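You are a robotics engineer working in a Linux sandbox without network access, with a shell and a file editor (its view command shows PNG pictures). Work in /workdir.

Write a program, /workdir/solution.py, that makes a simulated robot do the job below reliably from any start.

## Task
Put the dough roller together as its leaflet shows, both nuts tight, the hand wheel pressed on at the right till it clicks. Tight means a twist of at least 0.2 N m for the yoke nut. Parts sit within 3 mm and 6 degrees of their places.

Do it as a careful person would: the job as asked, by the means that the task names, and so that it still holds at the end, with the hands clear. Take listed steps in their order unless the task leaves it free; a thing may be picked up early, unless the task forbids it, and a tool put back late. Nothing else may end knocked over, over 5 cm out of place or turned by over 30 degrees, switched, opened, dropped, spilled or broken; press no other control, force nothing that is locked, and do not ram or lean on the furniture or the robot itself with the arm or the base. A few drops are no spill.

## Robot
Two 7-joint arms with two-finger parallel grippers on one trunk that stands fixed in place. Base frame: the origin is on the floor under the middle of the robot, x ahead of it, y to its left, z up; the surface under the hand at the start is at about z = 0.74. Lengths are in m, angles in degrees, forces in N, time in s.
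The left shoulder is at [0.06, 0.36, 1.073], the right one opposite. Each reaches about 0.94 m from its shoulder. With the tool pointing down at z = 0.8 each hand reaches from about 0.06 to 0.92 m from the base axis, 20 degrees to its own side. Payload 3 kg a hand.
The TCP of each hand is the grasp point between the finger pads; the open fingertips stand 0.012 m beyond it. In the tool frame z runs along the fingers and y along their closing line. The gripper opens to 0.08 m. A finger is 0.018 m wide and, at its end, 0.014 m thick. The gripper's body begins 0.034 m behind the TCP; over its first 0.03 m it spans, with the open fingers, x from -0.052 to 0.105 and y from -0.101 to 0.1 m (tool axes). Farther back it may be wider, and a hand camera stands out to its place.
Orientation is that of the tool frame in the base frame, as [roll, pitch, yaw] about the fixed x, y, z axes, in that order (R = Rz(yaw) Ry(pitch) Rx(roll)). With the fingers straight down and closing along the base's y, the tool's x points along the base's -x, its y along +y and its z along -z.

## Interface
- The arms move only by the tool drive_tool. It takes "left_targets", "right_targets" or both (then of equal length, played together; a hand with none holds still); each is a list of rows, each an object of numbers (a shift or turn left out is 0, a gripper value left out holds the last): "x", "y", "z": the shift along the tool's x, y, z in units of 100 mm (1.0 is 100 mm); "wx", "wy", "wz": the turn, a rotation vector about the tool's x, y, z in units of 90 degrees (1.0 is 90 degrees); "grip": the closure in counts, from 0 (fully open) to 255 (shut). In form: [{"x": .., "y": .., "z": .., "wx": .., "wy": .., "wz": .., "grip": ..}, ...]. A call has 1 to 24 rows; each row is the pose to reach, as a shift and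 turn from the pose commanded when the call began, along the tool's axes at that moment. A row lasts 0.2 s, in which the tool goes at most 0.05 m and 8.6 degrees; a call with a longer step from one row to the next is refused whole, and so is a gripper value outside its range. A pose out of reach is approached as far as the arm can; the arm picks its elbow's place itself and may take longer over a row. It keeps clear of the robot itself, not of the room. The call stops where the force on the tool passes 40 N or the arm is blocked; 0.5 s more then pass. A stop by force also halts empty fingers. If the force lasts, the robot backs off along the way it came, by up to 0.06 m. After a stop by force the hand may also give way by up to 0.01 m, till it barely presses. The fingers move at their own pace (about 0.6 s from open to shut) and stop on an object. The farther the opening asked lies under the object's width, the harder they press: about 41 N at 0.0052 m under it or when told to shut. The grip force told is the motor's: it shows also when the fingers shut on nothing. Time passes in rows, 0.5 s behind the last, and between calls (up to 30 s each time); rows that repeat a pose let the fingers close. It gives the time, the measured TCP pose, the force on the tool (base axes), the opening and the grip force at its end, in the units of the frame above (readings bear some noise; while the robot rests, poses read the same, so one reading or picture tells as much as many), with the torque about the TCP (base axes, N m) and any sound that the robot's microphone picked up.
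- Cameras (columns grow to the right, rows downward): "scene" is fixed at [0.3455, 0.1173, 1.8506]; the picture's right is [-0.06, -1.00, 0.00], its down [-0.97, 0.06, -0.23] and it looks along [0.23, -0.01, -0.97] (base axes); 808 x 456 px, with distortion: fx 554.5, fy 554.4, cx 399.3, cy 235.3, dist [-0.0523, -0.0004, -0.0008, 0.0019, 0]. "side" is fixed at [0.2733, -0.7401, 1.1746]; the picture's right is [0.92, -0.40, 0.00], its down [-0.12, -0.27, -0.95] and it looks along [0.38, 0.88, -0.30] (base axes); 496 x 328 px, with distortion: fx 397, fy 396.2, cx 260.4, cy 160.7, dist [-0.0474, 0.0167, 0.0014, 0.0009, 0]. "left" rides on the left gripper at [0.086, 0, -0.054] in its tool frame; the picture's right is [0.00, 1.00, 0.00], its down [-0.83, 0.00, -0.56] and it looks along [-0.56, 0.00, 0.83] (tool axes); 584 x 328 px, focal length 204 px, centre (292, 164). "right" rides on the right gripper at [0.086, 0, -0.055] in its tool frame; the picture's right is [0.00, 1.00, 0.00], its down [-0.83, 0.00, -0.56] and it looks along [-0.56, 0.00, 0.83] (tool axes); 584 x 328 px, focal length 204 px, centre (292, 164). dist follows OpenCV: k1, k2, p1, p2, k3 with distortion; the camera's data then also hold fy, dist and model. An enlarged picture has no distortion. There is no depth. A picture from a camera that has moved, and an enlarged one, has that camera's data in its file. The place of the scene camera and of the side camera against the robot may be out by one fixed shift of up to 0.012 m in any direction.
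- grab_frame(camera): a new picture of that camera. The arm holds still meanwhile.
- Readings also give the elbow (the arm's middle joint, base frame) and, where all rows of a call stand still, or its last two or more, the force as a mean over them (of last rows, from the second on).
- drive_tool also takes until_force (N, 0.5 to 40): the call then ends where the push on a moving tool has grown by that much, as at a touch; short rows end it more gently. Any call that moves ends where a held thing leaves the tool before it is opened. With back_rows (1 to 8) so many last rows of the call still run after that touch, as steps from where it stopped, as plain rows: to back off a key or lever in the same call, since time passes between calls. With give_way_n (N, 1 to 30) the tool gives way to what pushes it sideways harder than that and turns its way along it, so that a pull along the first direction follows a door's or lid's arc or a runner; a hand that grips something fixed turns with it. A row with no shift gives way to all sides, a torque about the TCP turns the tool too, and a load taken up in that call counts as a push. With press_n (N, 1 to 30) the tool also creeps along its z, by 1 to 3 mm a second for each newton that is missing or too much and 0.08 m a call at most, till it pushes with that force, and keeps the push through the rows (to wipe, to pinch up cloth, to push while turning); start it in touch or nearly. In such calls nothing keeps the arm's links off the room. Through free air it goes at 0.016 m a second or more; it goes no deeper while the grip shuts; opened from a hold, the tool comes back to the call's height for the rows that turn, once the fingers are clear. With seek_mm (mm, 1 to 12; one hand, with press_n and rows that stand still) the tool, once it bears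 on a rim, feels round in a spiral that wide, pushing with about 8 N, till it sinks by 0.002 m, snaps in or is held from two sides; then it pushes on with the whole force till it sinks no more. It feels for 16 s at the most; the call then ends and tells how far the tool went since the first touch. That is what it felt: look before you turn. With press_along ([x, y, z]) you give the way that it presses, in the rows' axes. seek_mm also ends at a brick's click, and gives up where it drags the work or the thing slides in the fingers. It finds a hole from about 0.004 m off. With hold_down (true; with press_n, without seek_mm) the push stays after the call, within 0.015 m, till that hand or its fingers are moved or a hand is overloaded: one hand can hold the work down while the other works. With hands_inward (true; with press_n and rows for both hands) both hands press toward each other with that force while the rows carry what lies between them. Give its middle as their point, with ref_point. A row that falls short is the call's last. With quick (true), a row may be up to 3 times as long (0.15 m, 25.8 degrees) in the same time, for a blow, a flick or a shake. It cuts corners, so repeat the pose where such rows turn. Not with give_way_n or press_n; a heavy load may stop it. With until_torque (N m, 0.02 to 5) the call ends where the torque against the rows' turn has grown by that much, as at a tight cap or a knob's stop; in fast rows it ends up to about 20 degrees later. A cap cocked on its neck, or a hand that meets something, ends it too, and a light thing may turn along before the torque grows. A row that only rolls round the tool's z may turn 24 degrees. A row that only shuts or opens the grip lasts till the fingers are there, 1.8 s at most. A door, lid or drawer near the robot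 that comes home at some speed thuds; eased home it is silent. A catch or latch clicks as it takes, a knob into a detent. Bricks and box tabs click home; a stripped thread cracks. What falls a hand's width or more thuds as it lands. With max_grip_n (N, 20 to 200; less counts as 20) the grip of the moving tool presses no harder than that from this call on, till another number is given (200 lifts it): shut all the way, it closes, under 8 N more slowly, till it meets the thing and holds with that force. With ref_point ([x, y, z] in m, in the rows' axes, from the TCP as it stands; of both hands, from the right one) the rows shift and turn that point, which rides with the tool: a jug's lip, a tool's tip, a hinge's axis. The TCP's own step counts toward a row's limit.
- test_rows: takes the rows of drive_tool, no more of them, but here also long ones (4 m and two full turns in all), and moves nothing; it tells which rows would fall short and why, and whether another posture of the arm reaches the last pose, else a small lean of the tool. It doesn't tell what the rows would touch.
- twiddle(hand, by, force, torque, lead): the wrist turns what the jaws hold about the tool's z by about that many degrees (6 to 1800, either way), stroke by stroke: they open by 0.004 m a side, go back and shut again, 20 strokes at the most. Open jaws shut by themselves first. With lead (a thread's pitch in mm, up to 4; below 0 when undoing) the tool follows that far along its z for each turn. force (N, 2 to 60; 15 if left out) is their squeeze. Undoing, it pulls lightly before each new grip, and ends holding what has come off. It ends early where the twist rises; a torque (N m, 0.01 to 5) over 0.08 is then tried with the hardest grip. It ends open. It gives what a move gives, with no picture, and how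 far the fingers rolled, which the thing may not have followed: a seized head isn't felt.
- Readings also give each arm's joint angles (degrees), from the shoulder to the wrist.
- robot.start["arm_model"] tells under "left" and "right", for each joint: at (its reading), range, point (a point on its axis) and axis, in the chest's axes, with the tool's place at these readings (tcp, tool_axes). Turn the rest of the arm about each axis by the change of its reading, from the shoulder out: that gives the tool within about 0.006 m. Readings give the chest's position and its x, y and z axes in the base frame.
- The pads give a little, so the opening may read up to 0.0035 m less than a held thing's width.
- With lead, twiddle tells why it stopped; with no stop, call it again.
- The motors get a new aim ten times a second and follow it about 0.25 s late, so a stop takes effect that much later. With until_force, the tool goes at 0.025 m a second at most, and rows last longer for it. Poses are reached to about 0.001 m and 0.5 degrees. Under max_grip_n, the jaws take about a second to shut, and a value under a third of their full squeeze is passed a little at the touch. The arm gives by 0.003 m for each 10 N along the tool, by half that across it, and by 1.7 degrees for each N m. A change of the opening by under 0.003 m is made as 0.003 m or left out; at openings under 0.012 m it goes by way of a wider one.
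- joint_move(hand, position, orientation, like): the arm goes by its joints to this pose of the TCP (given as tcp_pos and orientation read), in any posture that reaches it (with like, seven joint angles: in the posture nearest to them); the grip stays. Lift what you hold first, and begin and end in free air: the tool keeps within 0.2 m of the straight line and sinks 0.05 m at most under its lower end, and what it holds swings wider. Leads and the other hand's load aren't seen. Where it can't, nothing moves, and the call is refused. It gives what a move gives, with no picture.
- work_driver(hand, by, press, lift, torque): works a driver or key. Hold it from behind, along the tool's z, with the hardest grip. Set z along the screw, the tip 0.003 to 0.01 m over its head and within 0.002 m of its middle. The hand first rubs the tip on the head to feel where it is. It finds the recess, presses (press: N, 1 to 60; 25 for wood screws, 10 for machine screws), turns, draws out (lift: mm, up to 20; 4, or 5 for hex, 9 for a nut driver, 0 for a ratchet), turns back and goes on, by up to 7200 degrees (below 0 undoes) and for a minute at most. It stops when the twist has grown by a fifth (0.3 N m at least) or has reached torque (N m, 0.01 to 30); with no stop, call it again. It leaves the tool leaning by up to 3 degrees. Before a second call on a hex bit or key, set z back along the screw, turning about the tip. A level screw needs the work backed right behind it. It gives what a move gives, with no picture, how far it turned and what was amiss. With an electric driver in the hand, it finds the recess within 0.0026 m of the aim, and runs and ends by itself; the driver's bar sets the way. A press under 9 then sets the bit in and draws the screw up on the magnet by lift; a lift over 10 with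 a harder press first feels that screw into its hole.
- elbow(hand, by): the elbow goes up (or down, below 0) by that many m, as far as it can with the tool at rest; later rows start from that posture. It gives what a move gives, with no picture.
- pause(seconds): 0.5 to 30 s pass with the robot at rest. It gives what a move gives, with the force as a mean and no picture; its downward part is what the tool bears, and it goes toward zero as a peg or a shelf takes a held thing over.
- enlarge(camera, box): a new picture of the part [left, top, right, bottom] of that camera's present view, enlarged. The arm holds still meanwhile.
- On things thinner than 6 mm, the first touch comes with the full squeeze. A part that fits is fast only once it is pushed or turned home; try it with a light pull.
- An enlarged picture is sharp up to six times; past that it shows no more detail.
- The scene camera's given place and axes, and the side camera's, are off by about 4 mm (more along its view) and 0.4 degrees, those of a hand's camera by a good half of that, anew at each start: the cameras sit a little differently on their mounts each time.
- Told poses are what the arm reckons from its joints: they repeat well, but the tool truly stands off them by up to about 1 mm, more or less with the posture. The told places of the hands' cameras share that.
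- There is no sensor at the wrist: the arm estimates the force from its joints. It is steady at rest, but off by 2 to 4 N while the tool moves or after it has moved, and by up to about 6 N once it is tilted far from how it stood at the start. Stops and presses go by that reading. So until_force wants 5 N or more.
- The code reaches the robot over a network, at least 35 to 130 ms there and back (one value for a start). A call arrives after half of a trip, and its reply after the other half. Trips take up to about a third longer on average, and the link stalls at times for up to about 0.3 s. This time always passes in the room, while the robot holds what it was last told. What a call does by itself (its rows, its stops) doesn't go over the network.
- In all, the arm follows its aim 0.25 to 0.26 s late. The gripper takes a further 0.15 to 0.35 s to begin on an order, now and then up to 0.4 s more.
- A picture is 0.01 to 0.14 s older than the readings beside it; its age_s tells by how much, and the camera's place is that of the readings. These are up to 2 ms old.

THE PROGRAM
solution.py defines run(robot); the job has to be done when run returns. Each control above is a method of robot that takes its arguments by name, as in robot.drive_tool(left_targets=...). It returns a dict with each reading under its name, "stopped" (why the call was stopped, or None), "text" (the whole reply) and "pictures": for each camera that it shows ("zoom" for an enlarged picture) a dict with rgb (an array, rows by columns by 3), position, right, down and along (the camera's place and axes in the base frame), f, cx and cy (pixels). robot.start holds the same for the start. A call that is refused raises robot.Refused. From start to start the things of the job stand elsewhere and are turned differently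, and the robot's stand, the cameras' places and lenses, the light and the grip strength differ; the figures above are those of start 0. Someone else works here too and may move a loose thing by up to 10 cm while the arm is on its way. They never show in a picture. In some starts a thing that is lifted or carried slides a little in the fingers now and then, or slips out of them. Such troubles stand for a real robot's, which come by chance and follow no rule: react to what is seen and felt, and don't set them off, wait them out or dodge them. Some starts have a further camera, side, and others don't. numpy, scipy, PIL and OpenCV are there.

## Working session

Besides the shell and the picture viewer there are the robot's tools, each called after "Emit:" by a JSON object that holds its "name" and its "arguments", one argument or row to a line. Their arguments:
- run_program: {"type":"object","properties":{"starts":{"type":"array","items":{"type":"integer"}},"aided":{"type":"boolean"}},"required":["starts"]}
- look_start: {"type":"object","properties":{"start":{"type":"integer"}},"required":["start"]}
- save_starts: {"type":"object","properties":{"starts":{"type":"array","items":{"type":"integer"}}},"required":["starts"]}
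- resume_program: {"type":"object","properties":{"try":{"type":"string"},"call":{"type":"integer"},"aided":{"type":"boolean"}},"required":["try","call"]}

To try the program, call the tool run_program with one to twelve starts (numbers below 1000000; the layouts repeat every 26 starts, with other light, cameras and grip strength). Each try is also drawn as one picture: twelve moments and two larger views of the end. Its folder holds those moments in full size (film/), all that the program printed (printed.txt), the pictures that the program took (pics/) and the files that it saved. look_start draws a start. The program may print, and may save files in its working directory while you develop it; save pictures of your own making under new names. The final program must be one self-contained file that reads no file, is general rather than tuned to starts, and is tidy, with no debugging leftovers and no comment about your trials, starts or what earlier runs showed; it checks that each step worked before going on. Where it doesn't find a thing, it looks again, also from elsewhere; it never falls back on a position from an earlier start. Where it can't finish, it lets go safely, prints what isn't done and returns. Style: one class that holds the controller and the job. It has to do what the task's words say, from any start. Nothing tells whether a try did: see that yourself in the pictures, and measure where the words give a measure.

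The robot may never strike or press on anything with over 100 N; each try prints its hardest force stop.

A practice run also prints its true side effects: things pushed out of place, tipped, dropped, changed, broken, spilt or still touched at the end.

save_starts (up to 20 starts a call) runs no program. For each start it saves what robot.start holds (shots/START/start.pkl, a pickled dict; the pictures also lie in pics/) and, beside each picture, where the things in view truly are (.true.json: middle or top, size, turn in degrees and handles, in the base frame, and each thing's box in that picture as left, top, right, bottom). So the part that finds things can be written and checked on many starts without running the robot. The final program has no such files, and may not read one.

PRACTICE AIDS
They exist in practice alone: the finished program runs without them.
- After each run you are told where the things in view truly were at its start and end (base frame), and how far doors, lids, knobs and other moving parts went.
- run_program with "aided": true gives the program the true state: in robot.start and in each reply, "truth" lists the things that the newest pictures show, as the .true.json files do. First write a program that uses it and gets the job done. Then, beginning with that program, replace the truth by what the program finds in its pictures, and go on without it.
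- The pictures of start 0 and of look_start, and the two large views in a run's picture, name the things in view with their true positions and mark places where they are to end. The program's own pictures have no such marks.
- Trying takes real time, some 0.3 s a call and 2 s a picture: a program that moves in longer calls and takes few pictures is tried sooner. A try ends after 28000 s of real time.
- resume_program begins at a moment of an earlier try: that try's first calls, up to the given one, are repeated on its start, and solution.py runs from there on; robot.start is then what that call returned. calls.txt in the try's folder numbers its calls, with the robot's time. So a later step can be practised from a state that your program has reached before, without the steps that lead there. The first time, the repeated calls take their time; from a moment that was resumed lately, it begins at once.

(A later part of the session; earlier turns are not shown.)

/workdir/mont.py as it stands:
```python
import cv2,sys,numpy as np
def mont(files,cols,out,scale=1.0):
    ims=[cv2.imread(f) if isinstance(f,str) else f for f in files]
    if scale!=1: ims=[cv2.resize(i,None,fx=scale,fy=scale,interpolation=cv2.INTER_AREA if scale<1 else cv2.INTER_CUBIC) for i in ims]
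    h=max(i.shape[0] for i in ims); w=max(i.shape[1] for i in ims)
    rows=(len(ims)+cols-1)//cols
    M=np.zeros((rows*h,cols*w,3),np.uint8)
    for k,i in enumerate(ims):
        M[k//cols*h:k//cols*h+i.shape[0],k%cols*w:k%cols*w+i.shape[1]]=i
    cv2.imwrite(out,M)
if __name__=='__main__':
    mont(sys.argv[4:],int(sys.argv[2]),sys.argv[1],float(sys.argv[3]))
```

```bash
cd /workdir; cat src/e_space.py src/f1_robot.py
```

```text
# ----------------------------------------------------------------------------------- free space

MAP_SIZE = 1400
MARGINS = (1, 2, 4, 7)
CROWDING = np.array([3.0, 1.0, 0.3, 0.0])


def stamps(body, where):
    """The body as flat-topped outlines: (height, points)."""
    boxes = list(body.boxes)
    for start, axis, radius, length in body.rods:
        for angle in np.radians((15, 35, 55, 75)):
            half = radius * 1.06 * (np.cos(angle) * AXES[axis - 1] + np.sin(angle) * AXES[axis - 2])
            boxes.append([start - half, start + half + length * AXES[axis]])
    points = [apply(where, corners(box)) for box in boxes]
    return [(box[:, 2].max(), box[:, :2]) for box in points]


def height_map(middle, level, bodies):
    """Heights on a 1 mm grid, once for each margin that is kept round things."""
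    origin = np.round(middle[:2]) - MAP_SIZE / 2
    heights = np.full((MAP_SIZE, MAP_SIZE), level, np.float32)
    for top, points in sorted((s for body in bodies for s in stamps(*body)), key=lambda s: s[0]):
        hull = cv2.convexHull(np.round(points - origin).astype(np.int32))
        cv2.fillConvexPoly(heights, hull, float(top))
    discs = [cv2.getStructuringElement(cv2.MORPH_ELLIPSE, (2 * margin + 1,) * 2) for margin in MARGINS]
    return Record(origin=origin, heights=cv2.merge([cv2.dilate(heights, disc) for disc in discs]))


def headroom(ground, points):
    """For each margin, how far the lowest of the points is above what stands under it."""
    cells = np.clip(np.round(points[:, :2] - ground.origin), 0, MAP_SIZE - 1).astype(int)
    return (points[:, 2:] - ground.heights[cells[:, 1], cells[:, 0]]).min(0)


def crowding(ground, points, spare=0.0):
    """The cost of having points there, and by how much of `spare` they are best raised."""
    lifts = np.maximum(1.1 - headroom(ground, points), 0)
    costs = np.where(lifts <= spare, CROWDING + lifts / 8, np.inf)
    return costs.min(), lifts[costs.argmin()]


def skin(boxes, spacing):
    """Points all over the faces of boxes."""
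    points = []
    for low, high in boxes:
        ticks = [np.linspace(a, b, int(np.ceil((b - a) / spacing)) + 1) for a, b in zip(low, high)]
        grid = np.stack(np.meshgrid(*ticks), -1).reshape(-1, 3)
        points.append(grid[((grid == low) | (grid == high)).any(1)])
    return np.vstack(points)


PALM_SKIN = skin(PALM.boxes + np.array([[-1.0], [1.0]]), 6.5)
FINGER_SKIN = skin(finger_shape(0).boxes[:4], 3.5)
HAND_CORNERS = np.vstack([corners(box) for box in (*PALM.boxes, *finger_shape(20).boxes)])


def hand_points(*widths):
    fingers = np.vstack([FINGER_SKIN - Y * width / 2 for width in widths])
    return np.vstack([PALM_SKIN, fingers, fingers * (1, -1, 1)])


def backed_off(tool, distance):
    """The tool raised as steeply as it can be with something between its fingers."""
    return pose(unit(Z - tool[:3, 1] * tool[2, 1]) * distance) @ tool


def hand_way(tool, width, room):
    """Points that the hand sweeps as it comes to a pose, opened by `room`, and closes."""
    points = hand_points(width, width + room)
    return np.vstack([apply(backed_off(tool, distance), points) for distance in ((0, 25) if abs(tool[2, 1]) > 0.03 else (0,))])


def varied(moves):
    """Pass over moves that are much like an earlier one."""
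    passed = []
    for move in islice(moves, 400):
        tool = move.goal @ move.grasp
        if not any(other.arm is move.arm and gap(other.grasp, move.grasp)[1] < 14
                   and np.less(gap(other.goal @ other.grasp, tool), (50, 25)).all() for other in passed):
            passed.append(move)
            yield move


def thinned(poses, count):
    return [poses[index] for index in np.unique(np.linspace(0, len(poses) - 1, count).round().astype(int))]


def ranked(costs, surcharge, limit=4000):
    """Yield (total, index, details) by rising total; surcharges are worked out only as needed."""
    queue = []
    for index in np.argsort(costs)[:limit]:
        while queue and queue[0][0] <= costs[index]:
            yield heappop(queue)
        extra, details = surcharge(index)
        if np.isfinite(extra):
            heappush(queue, (costs[index] + extra, index, details))
    yield from sorted(queue)


# ----------------------------------------------------------------------------------------- arms

def tool_of(reading, name):
    return pose(np.array(reading[name + "_tcp_pos"]) * 1000,
                Rotation.from_euler("xyz", reading[name + "_orientation"], degrees=True).as_matrix())


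def camera_of(start, name):
    """A camera's lens and its pose on what it is mounted on; `trim` corrects that pose."""
    data = start["pictures"][name]
    carrier = SAME if name == "scene" else tool_of(start, name)
    return Record(name=name, mount=inv(carrier) @ view_of(data), trim=SAME, f=data["f"],
                  centre=np.array([data["cx"], data["cy"]]), barrel=data.get("dist", [0])[0],
                  size=np.array(data["rgb"].shape[1::-1]))


def arm_of(start, name):
    """An arm's camera, its links, its wrist's range, and what it holds by which grasp."""
    model = start["arm_model"][name]
    points = np.array(model["point"]) * 1000
    side = 1 if name == "left" else -1
    hand = np.array(model["tcp"]) * 1000 - points[5]
    drop = hand @ model["tool_axes"][2]
    shoulder = points[0] + np.array(start["chest position"]) * 1000
    perches = [pose(shoulder + Z * 100) @ turn(Z, -side * angle) @ shift(275) @ DOWN for angle in range(-12, 85, 12)]
    return Record(**vars(camera_of(start, name)), shoulder=shoulder, perches=perches, home=perches[0],
                  upper=norm(points[3] - points[0]), fore=norm(points[5] - points[3]), drop=drop,
                  crank=np.sqrt(hand @ hand - drop ** 2), twists=np.sort(side * np.array(model["range"][6])),
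                  aim=tool_of(start, name), holds=None, grasp=None)


def shade(arm, tool, eye, points):
    """The share of the points that an arm with its tool upright hides from the eye."""
    wrist = tool[:3, 3] + Z * 260
    limbs = np.array([wrist - Z * 200, wrist - Z * 100, wrist, (wrist + arm.shoulder + Z * 330) / 2])
    return (norm(np.cross(limbs[:, None] - eye, unit(points - eye)), axis=2) < 115).any(0).mean()


def posture(arm, tools):
    """The arm's stretch, wrist bend and hand twist at tool poses, with the elbow up."""
    along = tools[..., :3, 2]
    hub = tools[..., :3, 3] - arm.drop * along - arm.shoulder
    forearm = unit(hub)
    for _ in range(4):
        outward = unit(forearm - along * dot(forearm, along)[..., None])
        wrist = hub - arm.crank * outward
        stretch = norm(wrist, axis=-1, keepdims=True)
        way = wrist / stretch
        near = (arm.upper ** 2 - arm.fore ** 2 + stretch ** 2) / (2 * stretch)
        elbow = near * way + np.sqrt(np.maximum(arm.upper ** 2 - near ** 2, 0)) * unit(Z - way * way[..., 2:])
        forearm = unit(wrist - elbow)
    twist = np.degrees(np.arctan2(dot(outward, tools[..., :3, 1]), -dot(outward, tools[..., :3, 0])))
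    middle = arm.twists.mean()
    return stretch[..., 0], np.degrees(np.arccos(dot(forearm, along))), middle + wrap(-twist - middle)


def strain(arm, tools):
    """How awkward tool poses are for an arm; infinite where they are out of reach."""
    stretch, bend, twist = posture(arm, tools)
    spare = np.minimum(twist - arm.twists[0], arm.twists[1] - twist)
    cost = (np.maximum(stretch - 660, 0) ** 2 / 800 + np.maximum(270 - stretch, 0) / 25
            + np.maximum(45 - spare, 0) / 15 + np.maximum(35 - bend, 0) / 10 + (1 + tools[..., 2, 2]) * 4)
    possible = (stretch > 190) & (stretch < arm.upper + arm.fore - 9) & (spare > 8) & (bend > 12)
    return np.where(possible & (tools[..., 2, 2] < -0.4), cost, np.inf)


def yaw_and_lean(tool):
    """Split the tool's attitude into a turn about the vertical and a lean in the turned axes."""
    lean = unit(np.cross(-Z, tool[:3, 2])) * np.degrees(np.arccos(np.clip(-tool[2, 2], -1, 1)))
    yaw = heading(-(turn(lean, -1.0) @ tool)[:2, 0])
    return yaw, turn(Z, -yaw)[:3, :3] @ lean


def sweep(arm, start, goal):
    """Poses from over the start to over the goal, round the shoulder and the wrist's stop."""
    (yaw0, lean0), (yaw1, lean1) = yaw_and_lean(start), yaw_and_lean(goal)
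    swing = wrap(heading(goal[:3, 3] - arm.shoulder) - heading(start[:3, 3] - arm.shoulder))
    expected = swing + posture(arm, goal)[2] - posture(arm, start)[2]
    yaw1 = yaw0 + expected + wrap(yaw1 - yaw0 - expected)
    first, last = start[:3, 3], goal[:3, 3]
    radii = [norm((end - arm.shoulder)[:2]) for end in (first, last)]
    count = int(max(norm(last - first) / 30, abs(yaw1 - yaw0) / 7.5, norm(lean1 - lean0) / 6)) + 1
    poses = []
    for share in np.linspace(0, 1, count + 1):
        place = first + share * (last - first)
        out = (place - arm.shoulder)[:2]
        place[:2] += out * max(0, min(340, np.interp(share, (0, 1), radii)) / norm(out) - 1)
        attitude = turn(Z, yaw0 + share * (yaw1 - yaw0)) @ turn(lean0 + share * (lean1 - lean0), 1.0) @ DOWN
        poses.append(pose(place, attitude[:3, :3]))
    return poses


def route(arm, start, goal, ground, points, height=20):
    """A way to the goal on which the points (tool frame) stay this high over everything."""
    poses = sweep(arm, start, goal)
    lifts = np.array([max(0, height - headroom(ground, apply(tool, points))[-1]) for tool in poses])
    lifts = maximum_filter1d(lifts, 3)
    lifts = np.minimum(np.maximum.accumulate(lifts), np.maximum.accumulate(lifts[::-1])[::-1])
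    return [*(shift(z=lift) @ tool for lift, tool in zip(lifts, poses)), goal]


def in_steps(start, poses, stride, swivel=8.0):
    """Fill in poses so that no step is longer than a row may be."""
    steps = []
    for goal in poses:
        move = step_of(inv(start) @ goal)
        count = int(np.ceil(max(norm(move[:3]) / stride, norm(move[3:]) / swivel) - 1e-3))
        steps += [start @ motion(move * (k + 1) / count) for k in range(count)]
        start = goal
    return steps


def rows_for(start, poses):
    """Rows for the robot's controls; turns carry on past half a revolution."""
    rows, last = [], np.zeros(3)
    for goal in poses:
        step = step_of(inv(start) @ goal)
        last = min((step[3:] + unit(step[3:]) * more for more in (0, -360, 360)), key=lambda way: norm(way - last))
        rows.append(dict(zip(("x", "y", "z", "wx", "wy", "wz"), map(float, (*step[:3] / 100, *last / 90)))))
    return rows


# -------------------------------------------------------------------------------------- the job

TABLE_Z, HOVER, RELEASE = 740, 70, 5
OFFSETS = np.array([(0, 0), (0, 0)] + [(radius * np.cos(angle), radius * np.sin(angle)) for radius in (0.8, 1.6)
                                       for angle in np.radians((0, 180, 90, 270))])


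class DoughRollerJob:
    """Drives the robot, keeps track of where everything is, and works through the leaflet."""

    def __init__(self, robot):
        self.robot = robot
        self.reading = robot.start
        self.arms = [arm_of(robot.start, name) for name in ("left", "right")]
        self.scene = camera_of(robot.start, "scene")
        self.board = pose(on_level(picture_of(robot.start["pictures"]["scene"]), self.scene.centre, TABLE_Z + BOARD_SIZE[2]))
        self.frame, self.leaflet = self.board, (LEAFLET_ZONE, self.board)
        self.parts = []

    # -- readings and motion

    def call(self, control, **arguments):
        reply = getattr(self.robot, control)(**arguments)
        if "left_tcp_pos" in reply:
            self.reading = reply
        return reply

    def tool(self, arm):
        return tool_of(self.reading, arm.name)

    def width(self, arm):
        return self.reading[arm.name + "_width"] * 1000

    def force(self, arm):
        return np.array(self.reading[arm.name + "_wrist_force"])

    def drive(self, arm, poses, stride=45, **options):
        """Move the tool through poses; False if it was stopped.

        Rows count from the commanded pose, which is tracked here. The joints stick a little, so
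        small misses correct that reckoning only in part.
        """
        steps = in_steps(arm.aim, poses, stride)
        while steps:
            batch, steps = steps[:20], steps[20:]
            reply = self.call("drive_tool", **{arm.name + "_targets": rows_for(arm.aim, batch)}, **options)
            if reply["stopped"]:
                arm.aim = self.tool(arm)
                return False
            miss = step_of(inv(batch[-1]) @ self.tool(arm))
            arm.aim = batch[-1] @ motion(miss * np.clip(max(norm(miss[:3]), 2 * norm(miss[3:])) - 0.8, 0.25, 1))
            steps = in_steps(arm.aim, steps, 49, 8.5)
        return True

    def feel(self, arm, goal, stride=4, force=9):
        """Move straight to a pose, but only till the tool touches something; give the mm left."""
        self.drive(arm, [goal], stride, until_force=force)
        return gap(self.tool(arm), goal)[0]

    def grip(self, arm, opening):
        counts = int(np.clip(round(255 * (1 - opening / 80)), 0, 255))
        self.call("drive_tool", **{arm.name + "_targets": [{"grip": counts}]})

    def in_reach(self, arm, poses):
        rows = rows_for(arm.aim, thinned(poses, 24))
        return "fall short" not in self.call("test_rows", **{arm.name + "_targets": rows})["text"]

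    def bodies(self, without=None):
        """The frame and the parts, as shapes with poses."""
        held = [arm.holds for arm in self.arms]
        return [(FRAME.shape, self.frame)] + [
            (item.kind.shape, item.where if item.seat is None else self.frame @ item.seat)
            for item in self.parts if all(item is not other for other in (without, *held))]

    def ground(self, without=None):
        fixed = [(BOARD.shape, self.board), self.leaflet]
        return height_map(self.board[:3, 3], self.board[2, 3] - BOARD_SIZE[2], fixed + self.bodies(without))

    def carried(self, arm):
        """Points on the hand and on what it holds, in the tool frame."""
        points = hand_points(self.width(arm))
        if arm.holds:
            points = np.vstack([points, apply(inv(arm.grasp), skin([arm.holds.kind.shape.bounds], 6.5))])
        return points

    def make_way(self, arm):
        """Send the other arm home."""
        for other in self.arms:
            if other is not arm and gap(self.tool(other), other.home)[0] > 30:
                self.drive(other, route(other, self.tool(other), other.home, self.ground(), self.carried(other)))

    def travel(self, arm, goal):
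        """Take the tool over everything to a pose in free air; False if it cannot get there."""
        self.make_way(arm)
        way = route(arm, self.tool(arm), goal, self.ground(), self.carried(arm))
        if not self.in_reach(arm, way):
            return False
        return self.drive(arm, way) and gap(self.tool(arm), goal)[0] < 8

    # -- pictures

    def picture(self, camera, point=None, radius=None):
        """A picture from the scene camera or from a hand's, enlarged round a point if one is given."""
        carrier = SAME if camera is self.scene else self.tool(camera)
        pixel = half = camera.size / 2
        if point is not None:
            local = apply(inv(carrier @ camera.mount @ camera.trim), point)
            slant = local[:2] / max(local[2], 1)
            half = np.clip(camera.f * radius / max(local[2], 1), camera.size / 12, half)
            pixel = np.clip(camera.centre + camera.f * slant * (1 + camera.barrel * slant @ slant), half, camera.size - half)
        box = [int(value) for value in np.round([*(pixel - half), *(pixel + half)])]
        data = self.call("enlarge", camera=camera.name, box=box)["pictures"]["zoom"]
        fingers = [] if camera is self.scene else [(finger_shape(self.width(camera)), carrier), (HOUSING, carrier)]
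        return picture_of(data, camera.trim, fingers)

    def clear_view(self, points):
        """Perch the hands where they hide least of these points from the scene camera."""
        for arm in self.arms:
            hiding = [shade(arm, tool, self.scene.mount[:3, 3], points) for tool in arm.perches]
            perch = arm.perches[np.argmin(hiding + 0.004 * np.arange(len(hiding)))]
            if gap(self.tool(arm), perch)[0] > 30:
                self.drive(arm, route(arm, self.tool(arm), perch, self.ground(), self.carried(arm)))

    def viewpoints(self, arm, point, distance):
        """Go to one pose after another from which the camera sees a point, each from a new side."""
        attitudes = np.array([turn(Z, yaw) @ turn(Y, lean) @ DOWN for yaw in range(0, 360, 15) for lean in (-12, 0, 14)])
        cameras = attitudes @ arm.mount
        tools = np.array([pose(point - camera[:3, 2] * distance - camera[:3, 3]) for camera in cameras]) @ attitudes
        ground, points = self.ground(), self.carried(arm)
        costs = strain(arm, tools) + [0 if headroom(ground, apply(tool, points))[-1] > 15 else np.inf for tool in tools]
        while np.isfinite(costs.min()):
            index = costs.argmin()
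            likeness = np.exp(-(norm(cameras[:, :3, 2] - cameras[index, :3, 2], axis=1) / 0.5) ** 2)
            costs = np.where(likeness > 0.85, np.inf, costs + 8 * likeness)
            if self.travel(arm, tools[index]):
                yield

    def calibrate(self, arm):
        """Look at the frame from several sides; this places both the frame and the hand's camera."""
        middle = apply(self.frame, (0, 0, 65))
        pictures = [self.picture(arm, middle, 135) for _ in islice(self.viewpoints(arm, middle, 290), 4)]
        if len(pictures) < 2:
            return
        told = pictures[0].view
        frame = fit(pictures, FRAME.shape, self.frame, [4, 4, 0, 0, 0, 3], self.bodies()[1:],
                    (7, 4, 2, 1, 0.8), camera_slack=np.array([3, 3, 5, 0.3, 0.3, 0.3]))
        if support(pictures, FRAME.shape, frame) > 0.4:
            arm.trim = arm.trim @ inv(told) @ pictures[0].view
            self.frame = frame
```

```bash
cd /workdir; cat src/f3_plan.py src/f4_work.py; cat devlog.py emu.py ed.py build.sh
```

```text
    # -- planning

    def pick_costs(self, what, where, ground):
        """For each arm the cost of each grasp on a part lying so, and the openings to come with."""
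        grasps = what.grasps
        tools = where @ grasps.tools
        strains = np.array([strain(arm, tools) for arm in self.arms])
        costs, openings = np.full(len(tools), np.inf), np.zeros(len(tools))
        for index in np.flatnonzero(np.isfinite(strains).any(0)):
            width = grasps.widths[index]
            for room, penalty in ((16, 0), (10, 0.5), (6, 1.5)):
                if costs[index] > penalty:
                    cost = penalty + crowding(ground, hand_way(tools[index], width, room))[0]
                    costs[index], openings[index] = min((costs[index], openings[index]), (cost, width + room))
        return strains + costs + grasps.costs, openings

    def placings(self, what, targets, costs, ground):
        """The ways to bring a part to a target, the easiest first; `costs` are by arm and grasp.

        A target holds poses of the part that differ only in place and heading, with their costs.
        """
        grasps = what.grasps
        table = [np.empty((0, 5))]
        for number, target in enumerate(targets):
            tools = target.poses[0] @ grasps.tools
            lowest = (tools[:, 2, :3] @ HAND_CORNERS.T).min(1) + tools[:, 2, 3]
            suited = (lowest > self.board[2, 3] + 1) & (grasps.fits | (target.seat is None))
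            for side, arm in enumerate(self.arms):
                usable = np.flatnonzero(np.isfinite(costs[side]) & suited)
                total = (target.costs[:, None] + costs[side, usable]
                         + strain(arm, target.poses[:, None] @ grasps.tools[usable]))
                spots, columns = np.nonzero(np.isfinite(total))
                table.append(np.c_[total[spots, columns], np.tile((number, side), (len(spots), 1)), spots, usable[columns]])
        table = np.vstack(table)

        def surcharge(row):
            number, side, spot, index = table[row, 1:].astype(int)
            target, grasp, width = targets[number], grasps.tools[index], grasps.widths[index]
            cost, lift = crowding(ground, hand_way(target.poses[spot] @ grasp, width, RELEASE),
                                  0 if target.seat is None else what.fall)
            if np.isfinite(cost) and touches(what.shape, apply(grasp, hand_points(width + 4)), 1.0):
                cost = np.inf
            return cost, Record(arm=self.arms[side], index=index, grasp=grasp, width=width, lift=lift,
                                goal=target.poses[spot], target=target, seat=target.seat)

        for cost, _, move in ranked(table[:, 0], surcharge):
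            move.cost = cost
            yield move

    def moves(self, what, where, targets, ground):
        """The ways to take a part from where it lies to a target, the easiest first."""
        costs, openings = self.pick_costs(what, where, ground)
        for move in self.placings(what, targets, costs, ground):
            move.opening = openings[move.index]
            yield move

    def seat_targets(self, what):
        taken = [item.seat[:3, 3] for item in self.parts if item.kind is what and item.seat is not None]
        return [Record(poses=np.array([self.frame @ seat @ alike]), costs=np.zeros(1), seat=seat @ alike)
                for seat in what.seats if all(norm(seat[:3, 3] - place) > 10 for place in taken)
                for alike in what.alike]

    def board_targets(self, what, where, ground):
        """Free spots on the board where a part would lie better than it does."""
        level = self.board[2, 3]
        spots = apply(self.board, [(x, y, 0) for x in range(-340, 341, 40) for y in range(-135, 136, 30)])
        disc = np.vstack([arc((0, 0, 0), 2, share, spacing=0.1)[:, :3] for share in np.linspace(0.1, 1, 10)])
        spots = [spot for spot in spots if headroom(ground, spot + disc * what.shape.radius)[-1] > -2]
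        room = [-np.mean(np.minimum(headroom(ground, spot + disc * 110)[-1] + 30, 0)) / 50 for spot in spots]
        places = np.array([pose(spot) @ turn(Z, yaw) for spot in spots for yaw in range(0, 360, 30)]).reshape(-1, 4, 4)
        finishes = list(islice(self.placings(what, self.seat_targets(what), np.tile(what.grasps.costs, (2, 1)), ground), 150))
        finishes = {(move.arm.name, move.index): move for move in reversed(finishes)}.values()
        targets = []
        for rest in what.rests if len(spots) else ():
            stage = misturn(what, rest)
            if stage > max(0, misturn(what, where) - 45):
                continue
            lying = places @ resting(what.shape, rest, (0, 0), 0)
            onward = np.min([np.full(len(places), 15 + stage / 6 + norm(places[:, :3, 3] - self.frame[:3, 3], axis=1) / 200),
                             *(move.cost + strain(move.arm, lying @ move.grasp) for move in finishes)], axis=0)
            for tilt, cost in what.tilts:
                targets.append(Record(poses=places @ resting(what.shape, tilt @ rest, (0, 0), 0), seat=None, rest=rest,
                                      costs=onward + np.repeat(room, 12) + cost))
        return targets

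    def workable(self, move, where):
        """Ask the robot whether the arm really gets to a part lying there and on to its goal."""
        arm = move.arm
        self.make_way(arm)
        pick, place = where @ move.grasp, shift(z=move.lift) @ move.goal @ move.grasp
        ground, points = self.ground(), hand_points(move.opening)
        there = route(arm, arm.aim, backed_off(pick, HOVER), ground, points)
        onward = route(arm, pick, shift(z=50) @ place, ground, points)
        return self.in_reach(arm, [*thinned(there, 10), pick, *thinned(onward, 12), place])

    def direct_moves(self, items):
        """Moves that bring one of the parts straight to a seat, the easiest first."""
        options = []
        for item in items:
            moves = self.moves(item.kind, item.where, self.seat_targets(item.kind), self.ground(item))
            options += [(item, move) for move in islice(varied(moves), 6)]
        return sorted(options, key=lambda option: option[1].cost)

    def relay_moves(self, item):
        """Moves that lay a part down elsewhere or another way up, the most promising first."""
        what, ground = item.kind, self.ground(item)
        seats = self.seat_targets(what)
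        options = []
        for move in islice(varied(self.moves(what, item.where, self.board_targets(what, item.where, ground), ground)), 8):
            move.lying = settled(what, move.goal, self.board[2, 3])
            onward = next(self.moves(what, move.lying, seats, ground), None)
            move.cost += onward.cost / 2 if onward else 20
            options.append((item, move))
        return sorted(options, key=lambda option: option[1].cost)

    def plan(self, items):
        """The next move for one of the parts: to its seat if that is easy, else by way of the board."""
        direct = self.direct_moves(items)
        easy = [option for option in direct if option[1].cost < 12]
        relays = (option for item in items for option in self.relay_moves(item))
        for item, move in chain(easy, relays, direct[len(easy):]):
            if self.workable(move, item.where):
                return item, move
        return None, None

    # -- handling

    def locate(self, arm, item):
        """Measure a part that lies in front of the camera; False if it is not there."""
        what, others = item.kind, self.bodies(item)
        picture = self.picture(arm, item.where[:3, 3], what.shape.radius + 15)
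        turned = [pose(item.where[:3, 3], (turn(Z, angle) @ item.where)[:3, :3]) for angle in (0, -8, 8)]
        guesses = [item.where, *scan(picture, what.shape, turned, 10, 0.7, 2)]
        slack = np.r_[3 - 2.7 * abs(item.where[2, :3]), 0.3 + 4 * abs(item.where[2, :3])]
        score, where = refit([picture], what, guesses, slack, others)
        if score > 0.35:
            item.where = where
        return score > 0.35

    def take(self, item, move):
        """Look at a part from close by, grasp it and lift it."""
        arm = move.arm
        self.grip(arm, min(80, move.width + 30))
        if not self.travel(arm, backed_off(item.where @ move.grasp, HOVER)) or not self.locate(arm, item):
            return False
        self.grip(arm, move.opening)
        tool = item.where @ move.grasp
        self.drive(arm, [backed_off(tool, HOVER - 20)])
        if self.feel(arm, tool, 5) > 3:
            self.drive(arm, [backed_off(self.tool(arm), HOVER)])
            return False
        self.grip(arm, 0)
        if abs(self.width(arm) - move.width + 0.8) > 2:
            self.grip(arm, move.opening)
            self.drive(arm, [backed_off(self.tool(arm), HOVER)])
            return False
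        arm.holds, arm.grasp = item, inv(item.where) @ self.tool(arm)
        arm.grasp[:3, 3] += arm.grasp[:3, 1] * (arm.grasp[:3, 1] @ (move.grasp - arm.grasp)[:3, 3])
        self.drive(arm, [shift(z=30) @ self.tool(arm)], 15)
        return True

    def let_go(self, arm, distance=50):
        self.grip(arm, self.width(arm) + RELEASE + 1)
        arm.holds = None
        self.drive(arm, [backed_off(self.tool(arm), distance)], 20)

    def set_down(self, item, move):
        """Lay the held part on the board."""
        arm = move.arm
        if not self.travel(arm, shift(z=20) @ move.goal @ arm.grasp):
            return False
        self.feel(arm, shift(z=-1) @ move.goal @ arm.grasp, 2, 7)
        self.let_go(arm, HOVER)
        item.where = move.lying
        return self.locate(arm, item)

    def sight(self, arm, seat):
        """Measure the held part and the frame in the same pictures."""
        what = arm.holds.kind
        held = self.tool(arm) @ inv(arm.grasp)
        close = self.picture(arm, held[:3, 3] - Z * 8, what.shape.radius + 18)
        wide = self.picture(arm)
        score, held = refit([close], what, [held], [0.7, 0.7, 0.7, 1.5, 1.5, 1.5], self.bodies())
        others = [*self.bodies()[1:], (what.shape, held)]
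        firm, frame = refit([close, wide], FRAME, [self.frame], [1.5, 1.5, 0.7, 0.1, 0.1, 0.7], others)
        arm.grasp, self.frame = inv(held) @ self.tool(arm), frame
        return score > 0.3 and firm > 0.3

    def insert(self, item, move):
        """Line the held part up with its guides and slide it home."""
        arm, what = move.arm, item.kind
        way = X if what is WHEEL else Z

        def tool_at(distance, offset=(0, 0, 0)):
            return self.frame @ pose(way * distance + offset) @ move.seat @ arm.grasp

        if not self.travel(arm, tool_at(what.entry + 8)):
            return False
        across = np.array([Y, np.cross(way, Y)])
        for offset in OFFSETS @ across:
            if not self.sight(arm, move.seat):
                return False
            self.drive(arm, [tool_at(what.entry + 3, offset)])
            depth = move.lift if move.lift else -1.0
            left = self.feel(arm, tool_at(max(depth, what.entry - 7), offset), 2)
            if left < 3 and depth < what.entry - 7:
                left = self.feel(arm, tool_at(depth, offset), 3)
            if left < 3 or what in (NUT, WHEEL):
                return True
            self.drive(arm, [pose(self.frame[:3, :3] @ way * 8) @ self.tool(arm)])
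        return False

import pickle, time, traceback
np.set_printoptions(precision=2,suppress=True,linewidth=220)
_LOG=open('log.txt','w'); _N=[0]; _J=[None]
def log(*a): print(*a,file=_LOG); _LOG.flush()
def brief(T): return '(%.1f %.1f %.1f | %s)'%(*T[:3,3],' '.join('%.1f'%a for a in Rotation.from_matrix(T[:3,:3]).as_euler('xyz',degrees=True)))
def draw(pic,items,others=()):
    im=pic.rgb[...,::-1].copy()
    for k,(body,where) in enumerate(items):
        _,px,_,_=edge_pixels(pic,body,where,[*others,*pic.fingers])
        for u,v in px:
            if 0<=u<im.shape[1]-1 and 0<=v<im.shape[0]-1: im[int(round(v)),int(round(u))]=[(0,255,0),(255,255,0),(255,0,255)][k%3]
    return im
_refit=refit; QUIET=[0]
def refit(pictures,what,guesses,slack,others=(),*a,**k):
    s,w=_refit(pictures,what,guesses,slack,others,*a,**k)
    if not QUIET[0]:
        _N[0]+=1
        log('    fit%03d %s %.2f %s d'%(_N[0],what.name,s,brief(w)),step_of(inv(guesses[0])@w),'n%d'%len(guesses))
        cv2.imwrite('fit%03d.jpg'%_N[0],draw(pictures[0],[(what.shape,w)],others),[cv2.IMWRITE_JPEG_QUALITY,93])
        names={id(k.shape):k.name for k in [FRAME,*STEPS]}
        pickle.dump(dict(pics=[dict(png=cv2.imencode('.jpg',p.rgb,[cv2.IMWRITE_JPEG_QUALITY,97])[1],view=p.view,f=p.f,centre=p.centre,fingers=p.fingers) for p in pictures],what=what.name,guesses=guesses,slack=slack,others=[(names.get(id(b)),T) for b,T in others],where=w,score=s),open('fit%03d.pkl'%_N[0],'wb'))
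    return s,w
def _short(x):
    if isinstance(x,np.ndarray): return brief(x) if x.shape==(4,4) else str(x)
    if isinstance(x,Record):
        if hasattr(x,'goal'): return '<move %s cost %.1f lift %.1f open %.0f grasp %s seat %s>'%(x.arm.name,x.cost,x.lift,x.opening,brief(x.grasp),brief(x.goal) if x.seat is None else 'S'+brief(x.seat))
        if hasattr(x,'kind'): return '<%s %s>'%(x.kind.name,brief(x.where))
        return getattr(x,'name','rec')
    if isinstance(x,(list,tuple)): return '['+', '.join(map(_short,x[:3]))+(' ..%d'%len(x) if len(x)>3 else '')+']'
    return '%.2f'%x if isinstance(x,float) else str(x)
_D=[0]
def _trace(name,entry=True):
    f=getattr(DoughRollerJob,name,None)
    if f is None: return
    def g(self,*a,**k):
        _J[0]=self
        if entry: log(' '*_D[0]+'> %s #%d t%.0f'%(name,_C[0],self.reading['time']),*map(_short,a))
        _D[0]+=1; t=time.process_time()
        try: r=f(self,*a,**k)
        finally: _D[0]-=1
        if entry or r is not True: log(' '*_D[0]+'< %s'%name,_short(r),'cpu %.1f'%(time.process_time()-t),*([] if entry else map(_short,a)))
        return r
    setattr(DoughRollerJob,name,g)
_C=[0]; _call=DoughRollerJob.call
def _logged(self,control,**k):
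    _C[0]+=1; r=_call(self,control,**k)
    extra=[l for l in r['text'].split('\n') if l and not l.startswith(('left_','right_','chest','time','left joints','right joints','every row'))] if control not in('enlarge','grab_frame') else []
    h=k.get('hand') or ('left' if 'left_targets' in k else 'right')
    if extra or r.get('stopped'): log('      !',_C[0],control,h,r.get('stopped'),' / '.join(extra)[:420])
    if control in('drive_tool','twiddle','pause') and (len(k)>1 or control!='drive_tool' or 'grip' in k[h+'_targets'][0]):
        log('      .',_C[0],control,{a:b for a,b in k.items() if 'targets' not in a},brief(tool_of(r,h)),'F',r[h+'_wrist_force'],'T',r[h+'_torque'],'w %.1f'%(r[h+'_width']*1000))
    return r
DoughRollerJob.call=_logged
for _n in 'survey calibrate plan take insert sight let_go screw press check search relay set_down refind_frame reseat'.split(): _trace(_n)
for _n in 'travel locate'.split(): _trace(_n,False)
_feel=DoughRollerJob.feel
def _f(self,arm,goal,*a,**k):
    r=_feel(self,arm,goal,*a,**k); log('      feel left %.1f'%r,self.frame[:3,:3].T@(goal-self.tool(arm))[:3,3]); return r
DoughRollerJob.feel=_f
def dump(job,name):
    pickle.dump(dict(board=job.board,frame=job.frame,leaflet=job.leaflet,parts=[(p.kind.name,p.where,p.seat) for p in job.parts],arms=[(a.trim,a.grasp,None if a.holds is None else [p is a.holds for p in job.parts].index(True)) for a in job.arms],call=_C[0]),open(name,'wb'))
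def load(job,path):
    d=pickle.load(open(path,'rb')); K={k.name:k for k in STEPS}
    job.board,job.frame,job.leaflet=d['board'],d['frame'],d['leaflet']; job.parts=[Record(kind=K[n],where=w,seat=s) for n,w,s in d['parts']]
    for a,(t,g,h) in zip(job.arms,d['arms']): a.trim,a.grasp,a.holds=t,g,None if h is None else job.parts[h]
    _C[0]=d['call']
def resume(robot,s,path):
    job=DoughRollerJob(Record(start=pickle.load(open('/workdir/shots/%d/start.pkl'%s,'rb')))); job.robot=robot; load(job,path)
    job.call('pause',seconds=0.5)
    for a in job.arms: a.aim=job.tool(a)
    return job
from off import *
SV={int(p.split('start')[1].split('/')[0])%26:p for p in glob.glob('/workdir/runs/01[78]_start*/survey.pkl')}
class Fake:
    """scene-only robot made of stored tiles"""
    def __init__(s,n):
        s.d=d=pickle.load(open(SV[n],'rb')); s.start=d['start']; s.n=0
        s.tiles=[dict(t,rgb=cv2.imdecode(t['rgb'],1)) for t in d['tiles']]
    def enlarge(s,camera,box):
        assert camera=='scene'; s.n+=1
        c=s.start['pictures']['scene']; k=c['dist'][0]
        def und(p):
            q=(np.array(p,float)-(c['cx'],c['cy']))/c['f']; x=q
            for _ in range(4): x=q/(1+k*x@x)
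            return x
        a,b=und(box[:2]),und(box[2:]); f=min(808/(b-a)[0],455/(b-a)[1]); m=(a+b)/2; cx,cy=404-f*m[0],227.5-f*m[1]
        out=None
        for t in [s.d['wide'],*s.tiles]:
            r=f/t['f']; img=t['rgb']
            if r<0.8: img=cv2.GaussianBlur(img,(0,0),0.35/r)
            M=np.array([[r,0,cx-.5-r*(t['cx']-.5)],[0,r,cy-.5-r*(t['cy']-.5)]])
            if out is None:
                out=cv2.warpAffine(img,M,(808,455),flags=cv2.INTER_CUBIC,borderMode=cv2.BORDER_REPLICATE); base=out.astype(np.float32); 
                if r<1.15: break
                continue
            w=cv2.warpAffine(img,M,(808,455),flags=cv2.INTER_CUBIC); k_=cv2.erode(cv2.warpAffine(np.ones(img.shape[:2],np.uint8),M,(808,455),flags=cv2.INTER_NEAREST),np.ones((5,5)))>0
            if k_.sum()>100:
                g=(base[k_].mean(0)/w[k_].mean(0)); out[k_]=np.clip(w[k_]*g,0,255)
        return dict(text='',pictures=dict(zoom=dict(s.d['wide'],rgb=out,f=f,cx=cx,cy=cy)))
def emu_job(n):
    job=DoughRollerJob(Fake(n)); job.clear_view=lambda p:None; job.make_way=lambda a:None; job.in_reach=lambda *a:True; job.travel=lambda *a:False
    return job
def truths(job): return list({(t['name'],tuple(t['centre'])):t for t in job.robot.d['truth']}.values())
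if __name__=='__main__':
    mont([pickle.load(open(SV[n],'rb'))['first']['rgb'][...,::-1] for n in range(13) if n!=6],3,'v/m.png',0.6)
def sub(f,a,b):
    f='/workdir/'+f; s=open(f).read(); assert s.count(a)==1,(f,s.count(a),a); open(f,'w').write(s.replace(a,b,1))
def between(f,a,b,new):
    f='/workdir/'+f; s=open(f).read(); i=s.index(a); j=s.index(b,i+1) if b else len(s); open(f,'w').write(s[:i]+new+s[j:])
#!/bin/sh
# build.sh -> final ; build.sh x.py -> dev build with logging and x.py
cd /workdir
if [ -z "$1" ]; then cat src/*.py > solution.py; else cat src/*.py devlog.py "$@" > solution.py; fi
python3 -c "import ast;ast.parse(open('solution.py').read())"
```

```bash
cd /workdir; cat x1.py x3.py x5.py t2.py off.py; cat shots/0/pics/000_scene.true.json | head -c 2500; ls shots/0/pics runs/017_start0 runs/017_start0/pics
```

```text
KN={'roller frame':FRAME,'bronze bearing':BEARING,'drive roller':DRIVE,'blue spacer':SPACER,'pressure roller':PRESSURE,'roller yoke':YOKE,'yoke nut':NUT,'dough chute':CHUTE,'hand wheel':WHEEL}
def from_truth(job,truth):
    seen={(t['name'],tuple(t['centre'])):t for t in truth}
    for t in seen.values():
        if t['name'] not in KN: continue
        k=KN[t['name']]; c=np.array(t['centre'])*1000; W=shift(*c)@turn(Z,t['yaw'])
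        if k is FRAME: job.frame=shift(z=-66)@W; continue
        if k is DRIVE: W=W@turn(Z,-90)@shift(-9); job.board=W@shift(275,-120,-20)
        if k is PRESSURE: W=W@turn(Z,-90)
        if k is WHEEL: W=W@turn(Z,90)@shift(-10)
        job.parts.append(part(k,W))
    job.leaflet=(shape(boxes=[[(-290,178+24*k,-12),(290,400,21+33*k)] for k in range(8)]),job.board)
def update(job,arm,item):
    r=job.call('grab_frame',camera=arm.name)
    c=[t for t in r['truth'] if KN.get(t['name']) is item.kind]
    t=min(c,key=lambda t:norm(np.array(t['centre'])*1000-item.where[:3,3]))
    item.where=shift(*np.array(t['centre'])*1000)@turn(Z,t['yaw']); log('truth update',brief(item.where))
def screw(job,arm):
    for k in range(6):
        r=job.call('twiddle',hand=arm.name,by=1800,lead=1.0,torque=0.3); arm.aim=job.tool(arm)
        log(r['text'][:900] if k==0 else '')
        cv2.imwrite('nut%d_%d.jpg'%(_C[0],k),job.picture(arm,job.tool(arm)[:3,3],40).rgb[...,::-1])
        if r['stopped'] or 'twist' in r['text']: break
def run(robot):
    job=DoughRollerJob(robot)
    from_truth(job,robot.start['truth']); log(len(job.parts))
    for arm in job.arms: job.calibrate(arm); log(step_of(arm.trim),brief(job.frame))
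    for what in [BEARING,DRIVE,SPACER,PRESSURE,YOKE,NUT,CHUTE]:
        for _ in what.seats:
            dump(job,'state%03d.pkl'%_C[0])
            for k in range(5):
                item,move=job.plan([p for p in job.parts if p.kind is what and p.seat is None])
                if not move: return
                if not job.take(item,move): update(job,move.arm,item); continue
                if move.seat is not None: break
                job.set_down(item,move)
            else: return
            if not job.insert(item,move): return
            if what is NUT: dump(job,'state%03d.pkl'%_C[0]); screw(job,move.arm)
            job.let_go(move.arm); item.seat=move.seat
            pic=job.picture(move.arm,(job.frame@item.seat)[:3,3],what.shape.radius+20)
            refit([pic],what,[job.frame@item.seat],[1.5,1.5,1.5,2,2,2],job.bodies(item))
    dump(job,'state%03d.pkl'%_C[0])
def snap(job,arm,name,pt=None,r=60):
    cv2.imwrite(name+'.jpg',job.picture(arm,job.tool(arm)[:3,3] if pt is None else pt,r).rgb[...,::-1])
def run(robot):
    job=resume(robot,2,'/workdir/runs/011_start2/state310.pkl')
    item,move=job.plan([p for p in job.parts if p.kind is WHEEL])
    if not job.take(item,move): return
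    arm=move.arm; snap(job,arm,'a')
    job.insert(item,move); snap(job,arm,'b'); dump(job,'state%03d.pkl'%_C[0])
    for f in (10,15,20):
        goal=job.frame@shift(-6)@move.seat@arm.grasp
        job.feel(arm,goal,1.0,f); job.call('pause',seconds=0.5,) 
        job.sight(arm,move.seat); log('wheel in frame',brief(inv(job.frame)@job.tool(arm)@inv(arm.grasp)))
    snap(job,arm,'c')
exec(open('/workdir/x1.py').read().split('def update')[0])
def run(robot):
    job=DoughRollerJob(robot); out={}
    disc=apply(job.board,np.vstack([arc((0,0,0),2,r,spacing=40)[:,:3] for r in (60,150,250)]))
    job.clear_view(disc); log([brief(job.tool(a)) for a in job.arms])
    r=job.call('enlarge',camera='scene',box=[0,0,808,456]); out['first']=r['pictures']['zoom']; out['look']=job.board
    truth=r['truth']+robot.start['truth']
    from_truth(job,truth)
    job.clear_view(apply(job.board,list(product(range(-420,421,60),range(-180,221,50),[0])))); log([brief(job.tool(a)) for a in job.arms])
    r=job.call('enlarge',camera='scene',box=[0,0,808,456]); out['wide']=r['pictures']['zoom']; out['truth']=truth+r['truth']
    pic=picture_of(out['wide']); px=project(pic,apply(job.board,list(product(range(-520,461,20),range(-240,301,20),[0]))))[0]
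    out['tiles']=[]
    for u in range(0,808-60,150):
        for v in range(0,456-30,84):
            u0,v0=min(u,808-162),min(v,456-91)
            if ((px>(u0,v0))&(px<(u0+162,v0+91))).all(1).any():
                d=job.call('enlarge',camera='scene',box=[u0,v0,u0+162,v0+91])['pictures']['zoom']; out['tiles'].append(dict(d,rgb=cv2.imencode('.jpg',d['rgb'],[cv2.IMWRITE_JPEG_QUALITY,96])[1]))
    out['start']={k:v for k,v in robot.start.items()}; out['cal']={}
    job.leaflet=(LEAFLET_ZONE,job.board@shift(0,178,-12))
    for arm in job.arms:
        middle=apply(job.frame,(0,0,65)); out['cal'][arm.name]=[]
        for _ in islice(job.viewpoints(arm,middle,290),4):
            p=job.picture(arm,middle,135); del p.slopes; out['cal'][arm.name].append(p)
        for w in (80,30):
            job.grip(arm,w); p=job.picture(arm,job.tool(arm)[:3,3],45); del p.slopes; p.width=job.width(arm); p.tool=job.tool(arm); out[arm.name+str(w)]=p
        job.grip(arm,80)
    pickle.dump(out,open('survey.pkl','wb'))
from off import *
def truth_job(s):
    job=job_for(s); seen={}
    for f in glob.glob(f'shots/{s}/pics/*.true.json'):
        for t in json.load(open(f))['things']: seen[(t['name'],tuple(t['centre']))]=t
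    leaf=None
    for t in seen.values():
        c=np.array(t['centre'])*1000; W=shift(*c)@turn(Z,t['yaw'])
        if 'leaflet' in t['name']: leaf=W@shift(0,-96.5,-133)
        if t['name'] not in KN: continue
        k=KN[t['name']]
        if k is FRAME: job.frame=shift(z=-66)@W; continue
        if k is DRIVE: W=W@turn(Z,-90)@shift(-9); job.board=W@shift(275,-120,-20)
        if k is PRESSURE: W=W@turn(Z,-90)
        if k is WHEEL: W=W@turn(Z,90)@shift(-10)
        if k in(BEARING,SPACER) and t['tilt']>5:
            h=(t['foot_top_z'][1]-t['foot_top_z'][0])*1000
            W=W@(turn(Z,90) if h>29 else SAME)@turn(X if h>29 else Y,t['tilt'])
        job.parts.append(part(k,W))
    if leaf is None: leaf=job.board@shift(-60 if s==0 else 0,195,-12)
    job.leaflet=(shape(boxes=[[(-212,24*k,0),(212,200,33+33*k)] for k in range(8)]),leaf)
    job.make_way=lambda a:None
    return job
if __name__=='__main__':
  for s in map(int,sys.argv[1:]):
    job=truth_job(s); t=time.time(); out=[]
    for what in STEPS:
        for _ in what.seats:
            for k in range(4):
                items=[p for p in job.parts if p.kind is what and p.seat is None]
                item,move=job.plan(items)
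                if move is None:
                    out.append('FAIL '+' '.join(map(short,items)))
                    if items: items[0].seat=job.seat_targets(what)[0].seat
                    break
                if move.seat is None: out.append('relay(%s %s %.0f m%.0f)'%(what.name[:5],move.arm.name[0],move.cost,misturn(what,item.where))); item.where=move.lying
                else: out.append('%s:%s%.0f'%(what.name[:3],move.arm.name[0],move.cost)); item.seat=move.seat; break
    print(s,'%.0fs'%(time.time()-t),' '.join(out),flush=True)
import glob,pickle,time,json,sys,os
for _f in sorted(glob.glob('/workdir/src/[a-e]*_*.py')): exec(compile(open(_f).read(),_f,'exec'))
exec(compile(''.join(open(f).read() for f in sorted(glob.glob('/workdir/src/f*.py'))),'job','exec'))
os.makedirs('/workdir/tmp',exist_ok=True); _cwd=os.getcwd(); os.chdir('/workdir/tmp')
exec(open('/workdir/devlog.py').read()); os.chdir(_cwd); QUIET[0]=1
sys.path.insert(0,'/workdir')
from mont import mont
KN={'roller frame':FRAME,'bronze bearing':BEARING,'drive roller':DRIVE,'blue spacer':SPACER,'pressure roller':PRESSURE,'roller yoke':YOKE,'yoke nut':NUT,'dough chute':CHUTE,'hand wheel':WHEEL}
K={k.name:k for k in [FRAME,*STEPS]}
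def job_for(s,state=None):
    job=DoughRollerJob(Record(start=pickle.load(open(f'/workdir/shots/{s}/start.pkl','rb'))))
    job.in_reach=lambda *a:True
    if state: load(job,state)
    return job
def fitrec(path):
    d=pickle.load(open(path,'rb')); pics=[]
    for p in d['pics']:
        rgb=cv2.imdecode(p['png'],1); pics.append(Record(rgb=rgb,view=p['view'],f=p['f'],centre=p['centre'],fingers=p['fingers'],slopes=slopes(rgb)))
    return Record(pics=pics,what=K[d['what']],guesses=d['guesses'],slack=d['slack'],others=[(K[n].shape,T) for n,T in d['others'] if n],where=d['where'],score=d['score'])
short=_short
{"time_s": 0.0, "things": [{"name": "roller frame", "centre": [0.687, 0.064, 0.818], "size": [0.19, 0.15, 0.132], "yaw": 141.0, "tilt": 0, "foot_top_z": [0.752, 0.884], "box": [359, 138, 473, 253]}, {"name": "drive roller", "centre": [0.765, 0.336, 0.772], "size": [0.036, 0.036, 0.198], "yaw": 0.0, "tilt": 90, "foot_top_z": [0.754, 0.79], "box": [234, 155, 330, 176]}, {"name": "pressure roller", "centre": [0.695, 0.345, 0.772], "size": [0.036, 0.036, 0.18], "yaw": 0.0, "tilt": 90, "foot_top_z": [0.754, 0.79], "box": [233, 187, 322, 208]}, {"name": "bronze bearing", "centre": [0.844, 0.387, 0.752], "size": [0.024, 0.034, 0.022], "yaw": -153.0, "tilt": 90, "foot_top_z": [0.74, 0.764], "box": [249, 125, 271, 145]}, {"name": "blue spacer", "centre": [0.503, 0.071, 0.77], "size": [0.024, 0.034, 0.037], "yaw": 132.0, "tilt": 0, "foot_top_z": [0.752, 0.789], "box": [409, 272, 431, 295]}, {"name": "roller yoke", "centre": [0.768, -0.199, 0.758], "size": [0.02, 0.06, 0.012], "yaw": -80.0, "tilt": 0, "foot_top_z": [0.752, 0.764], "box": [530, 137, 548, 166]}, {"name": "dough chute", "centre": [0.533, 0.428, 0.759], "size": [0.118, 0.056, 0.014], "yaw": 118.0, "tilt": 0, "foot_top_z":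 [0.752, 0.766], "box": [248, 254, 272, 287]}, {"name": "bronze bearing", "centre": [0.669, 0.213, 0.763], "size": [0.024, 0.034, 0.022], "yaw": -171.0, "tilt": 0, "foot_top_z": [0.752, 0.774], "box": [334, 199, 353, 216]}, {"name": "blue spacer", "centre": [0.527, 0.15, 0.77], "size": [0.024, 0.034, 0.037], "yaw": -107.0, "tilt": 0, "foot_top_z": [0.752, 0.789], "box": [370, 263, 386, 285]}, {"name": "roller yoke", "centre": [0.514, -0.054, 0.758], "size": [0.02, 0.06, 0.012], "yaw": 123.0, "tilt": 0, "foot_top_z": [0.752, 0.764], "box": [469, 260, 496, 291]}, {"name": "dough chute", "centre": [0.537, -0.184, 0.759], "size": [0.118, 0.056, 0.014], "yaw": -40.0, "tilt": 0, "foot_top_z": [0.752, 0.766], "box": [517, 227, 574, 292]}, {"name": "yoke nut", "centre": [0.658, -0.085, 0.759], "size": [0.028, 0.028, 0.014], "yaw": -29.0, "tilt": 0, "foot_top_z": [0.752, 0.766], "box": [484, 197, 498, 211]}, {"name": "yoke nut", "centre": [0.636, -0.209, 0.759], "size": [0.028, 0.028, 0.014], "yaw": -163.0, "tilt": 0, "foot_top_z": [0.752, 0.766], "box": [545, 203, 561, 218]}, {"name": "hand wheel", "centre": [0.746, -0.276, 0.792], "size": [0.08, 0.08, 0.043], "yaw": 180.0, "tilt": 90, "foot_top_z": [0.751, 0.833], "box": [571, 152, 589, 173]}]}shots/0/pics:
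000_left.json
000_left.png
000_left.true.json
000_right.json
000_right.png
000_right.true.json
000_scene.json
000_scene.png
000_scene.true.json
000_side.json
000_side.png
000_side.true.jsonls: cannot access 'runs/017_start0': No such file or directory
ls: cannot access 'runs/017_start0/pics': No such file or directory
```

```bash
cd /workdir; ls runs; cat mont.py; python3 emu.py; python3 -c "
import cv2; print(cv2.imread('v/m.png').shape)"
```

```text
002_start0
003_start0
004_start0
005_start0
006_start1
006_start12
006_start4
006_start7
007_start2
008_start2
009_start2
010_start2
011_start2
012_start2
013_start2
014_start2
015_start2
016_start2
017_start6
018_start0
018_start10
018_start11
018_start27
018_start28
018_start3
018_start30
018_start34
018_start35
018_start38
018_start5
018_start7
import cv2,sys,numpy as np
def mont(files,cols,out,scale=1.0):
    ims=[cv2.imread(f) if isinstance(f,str) else f for f in files]
    if scale!=1: ims=[cv2.resize(i,None,fx=scale,fy=scale,interpolation=cv2.INTER_AREA if scale<1 else cv2.INTER_CUBIC) for i in ims]
    h=max(i.shape[0] for i in ims); w=max(i.shape[1] for i in ims)
    rows=(len(ims)+cols-1)//cols
    M=np.zeros((rows*h,cols*w,3),np.uint8)
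    for k,i in enumerate(ims):
        M[k//cols*h:k//cols*h+i.shape[0],k%cols*w:k%cols*w+i.shape[1]]=i
    cv2.imwrite(out,M)
if __name__=='__main__':
    mont(sys.argv[4:],int(sys.argv[2]),sys.argv[1],float(sys.argv[3]))
(1092, 1455, 3)
```

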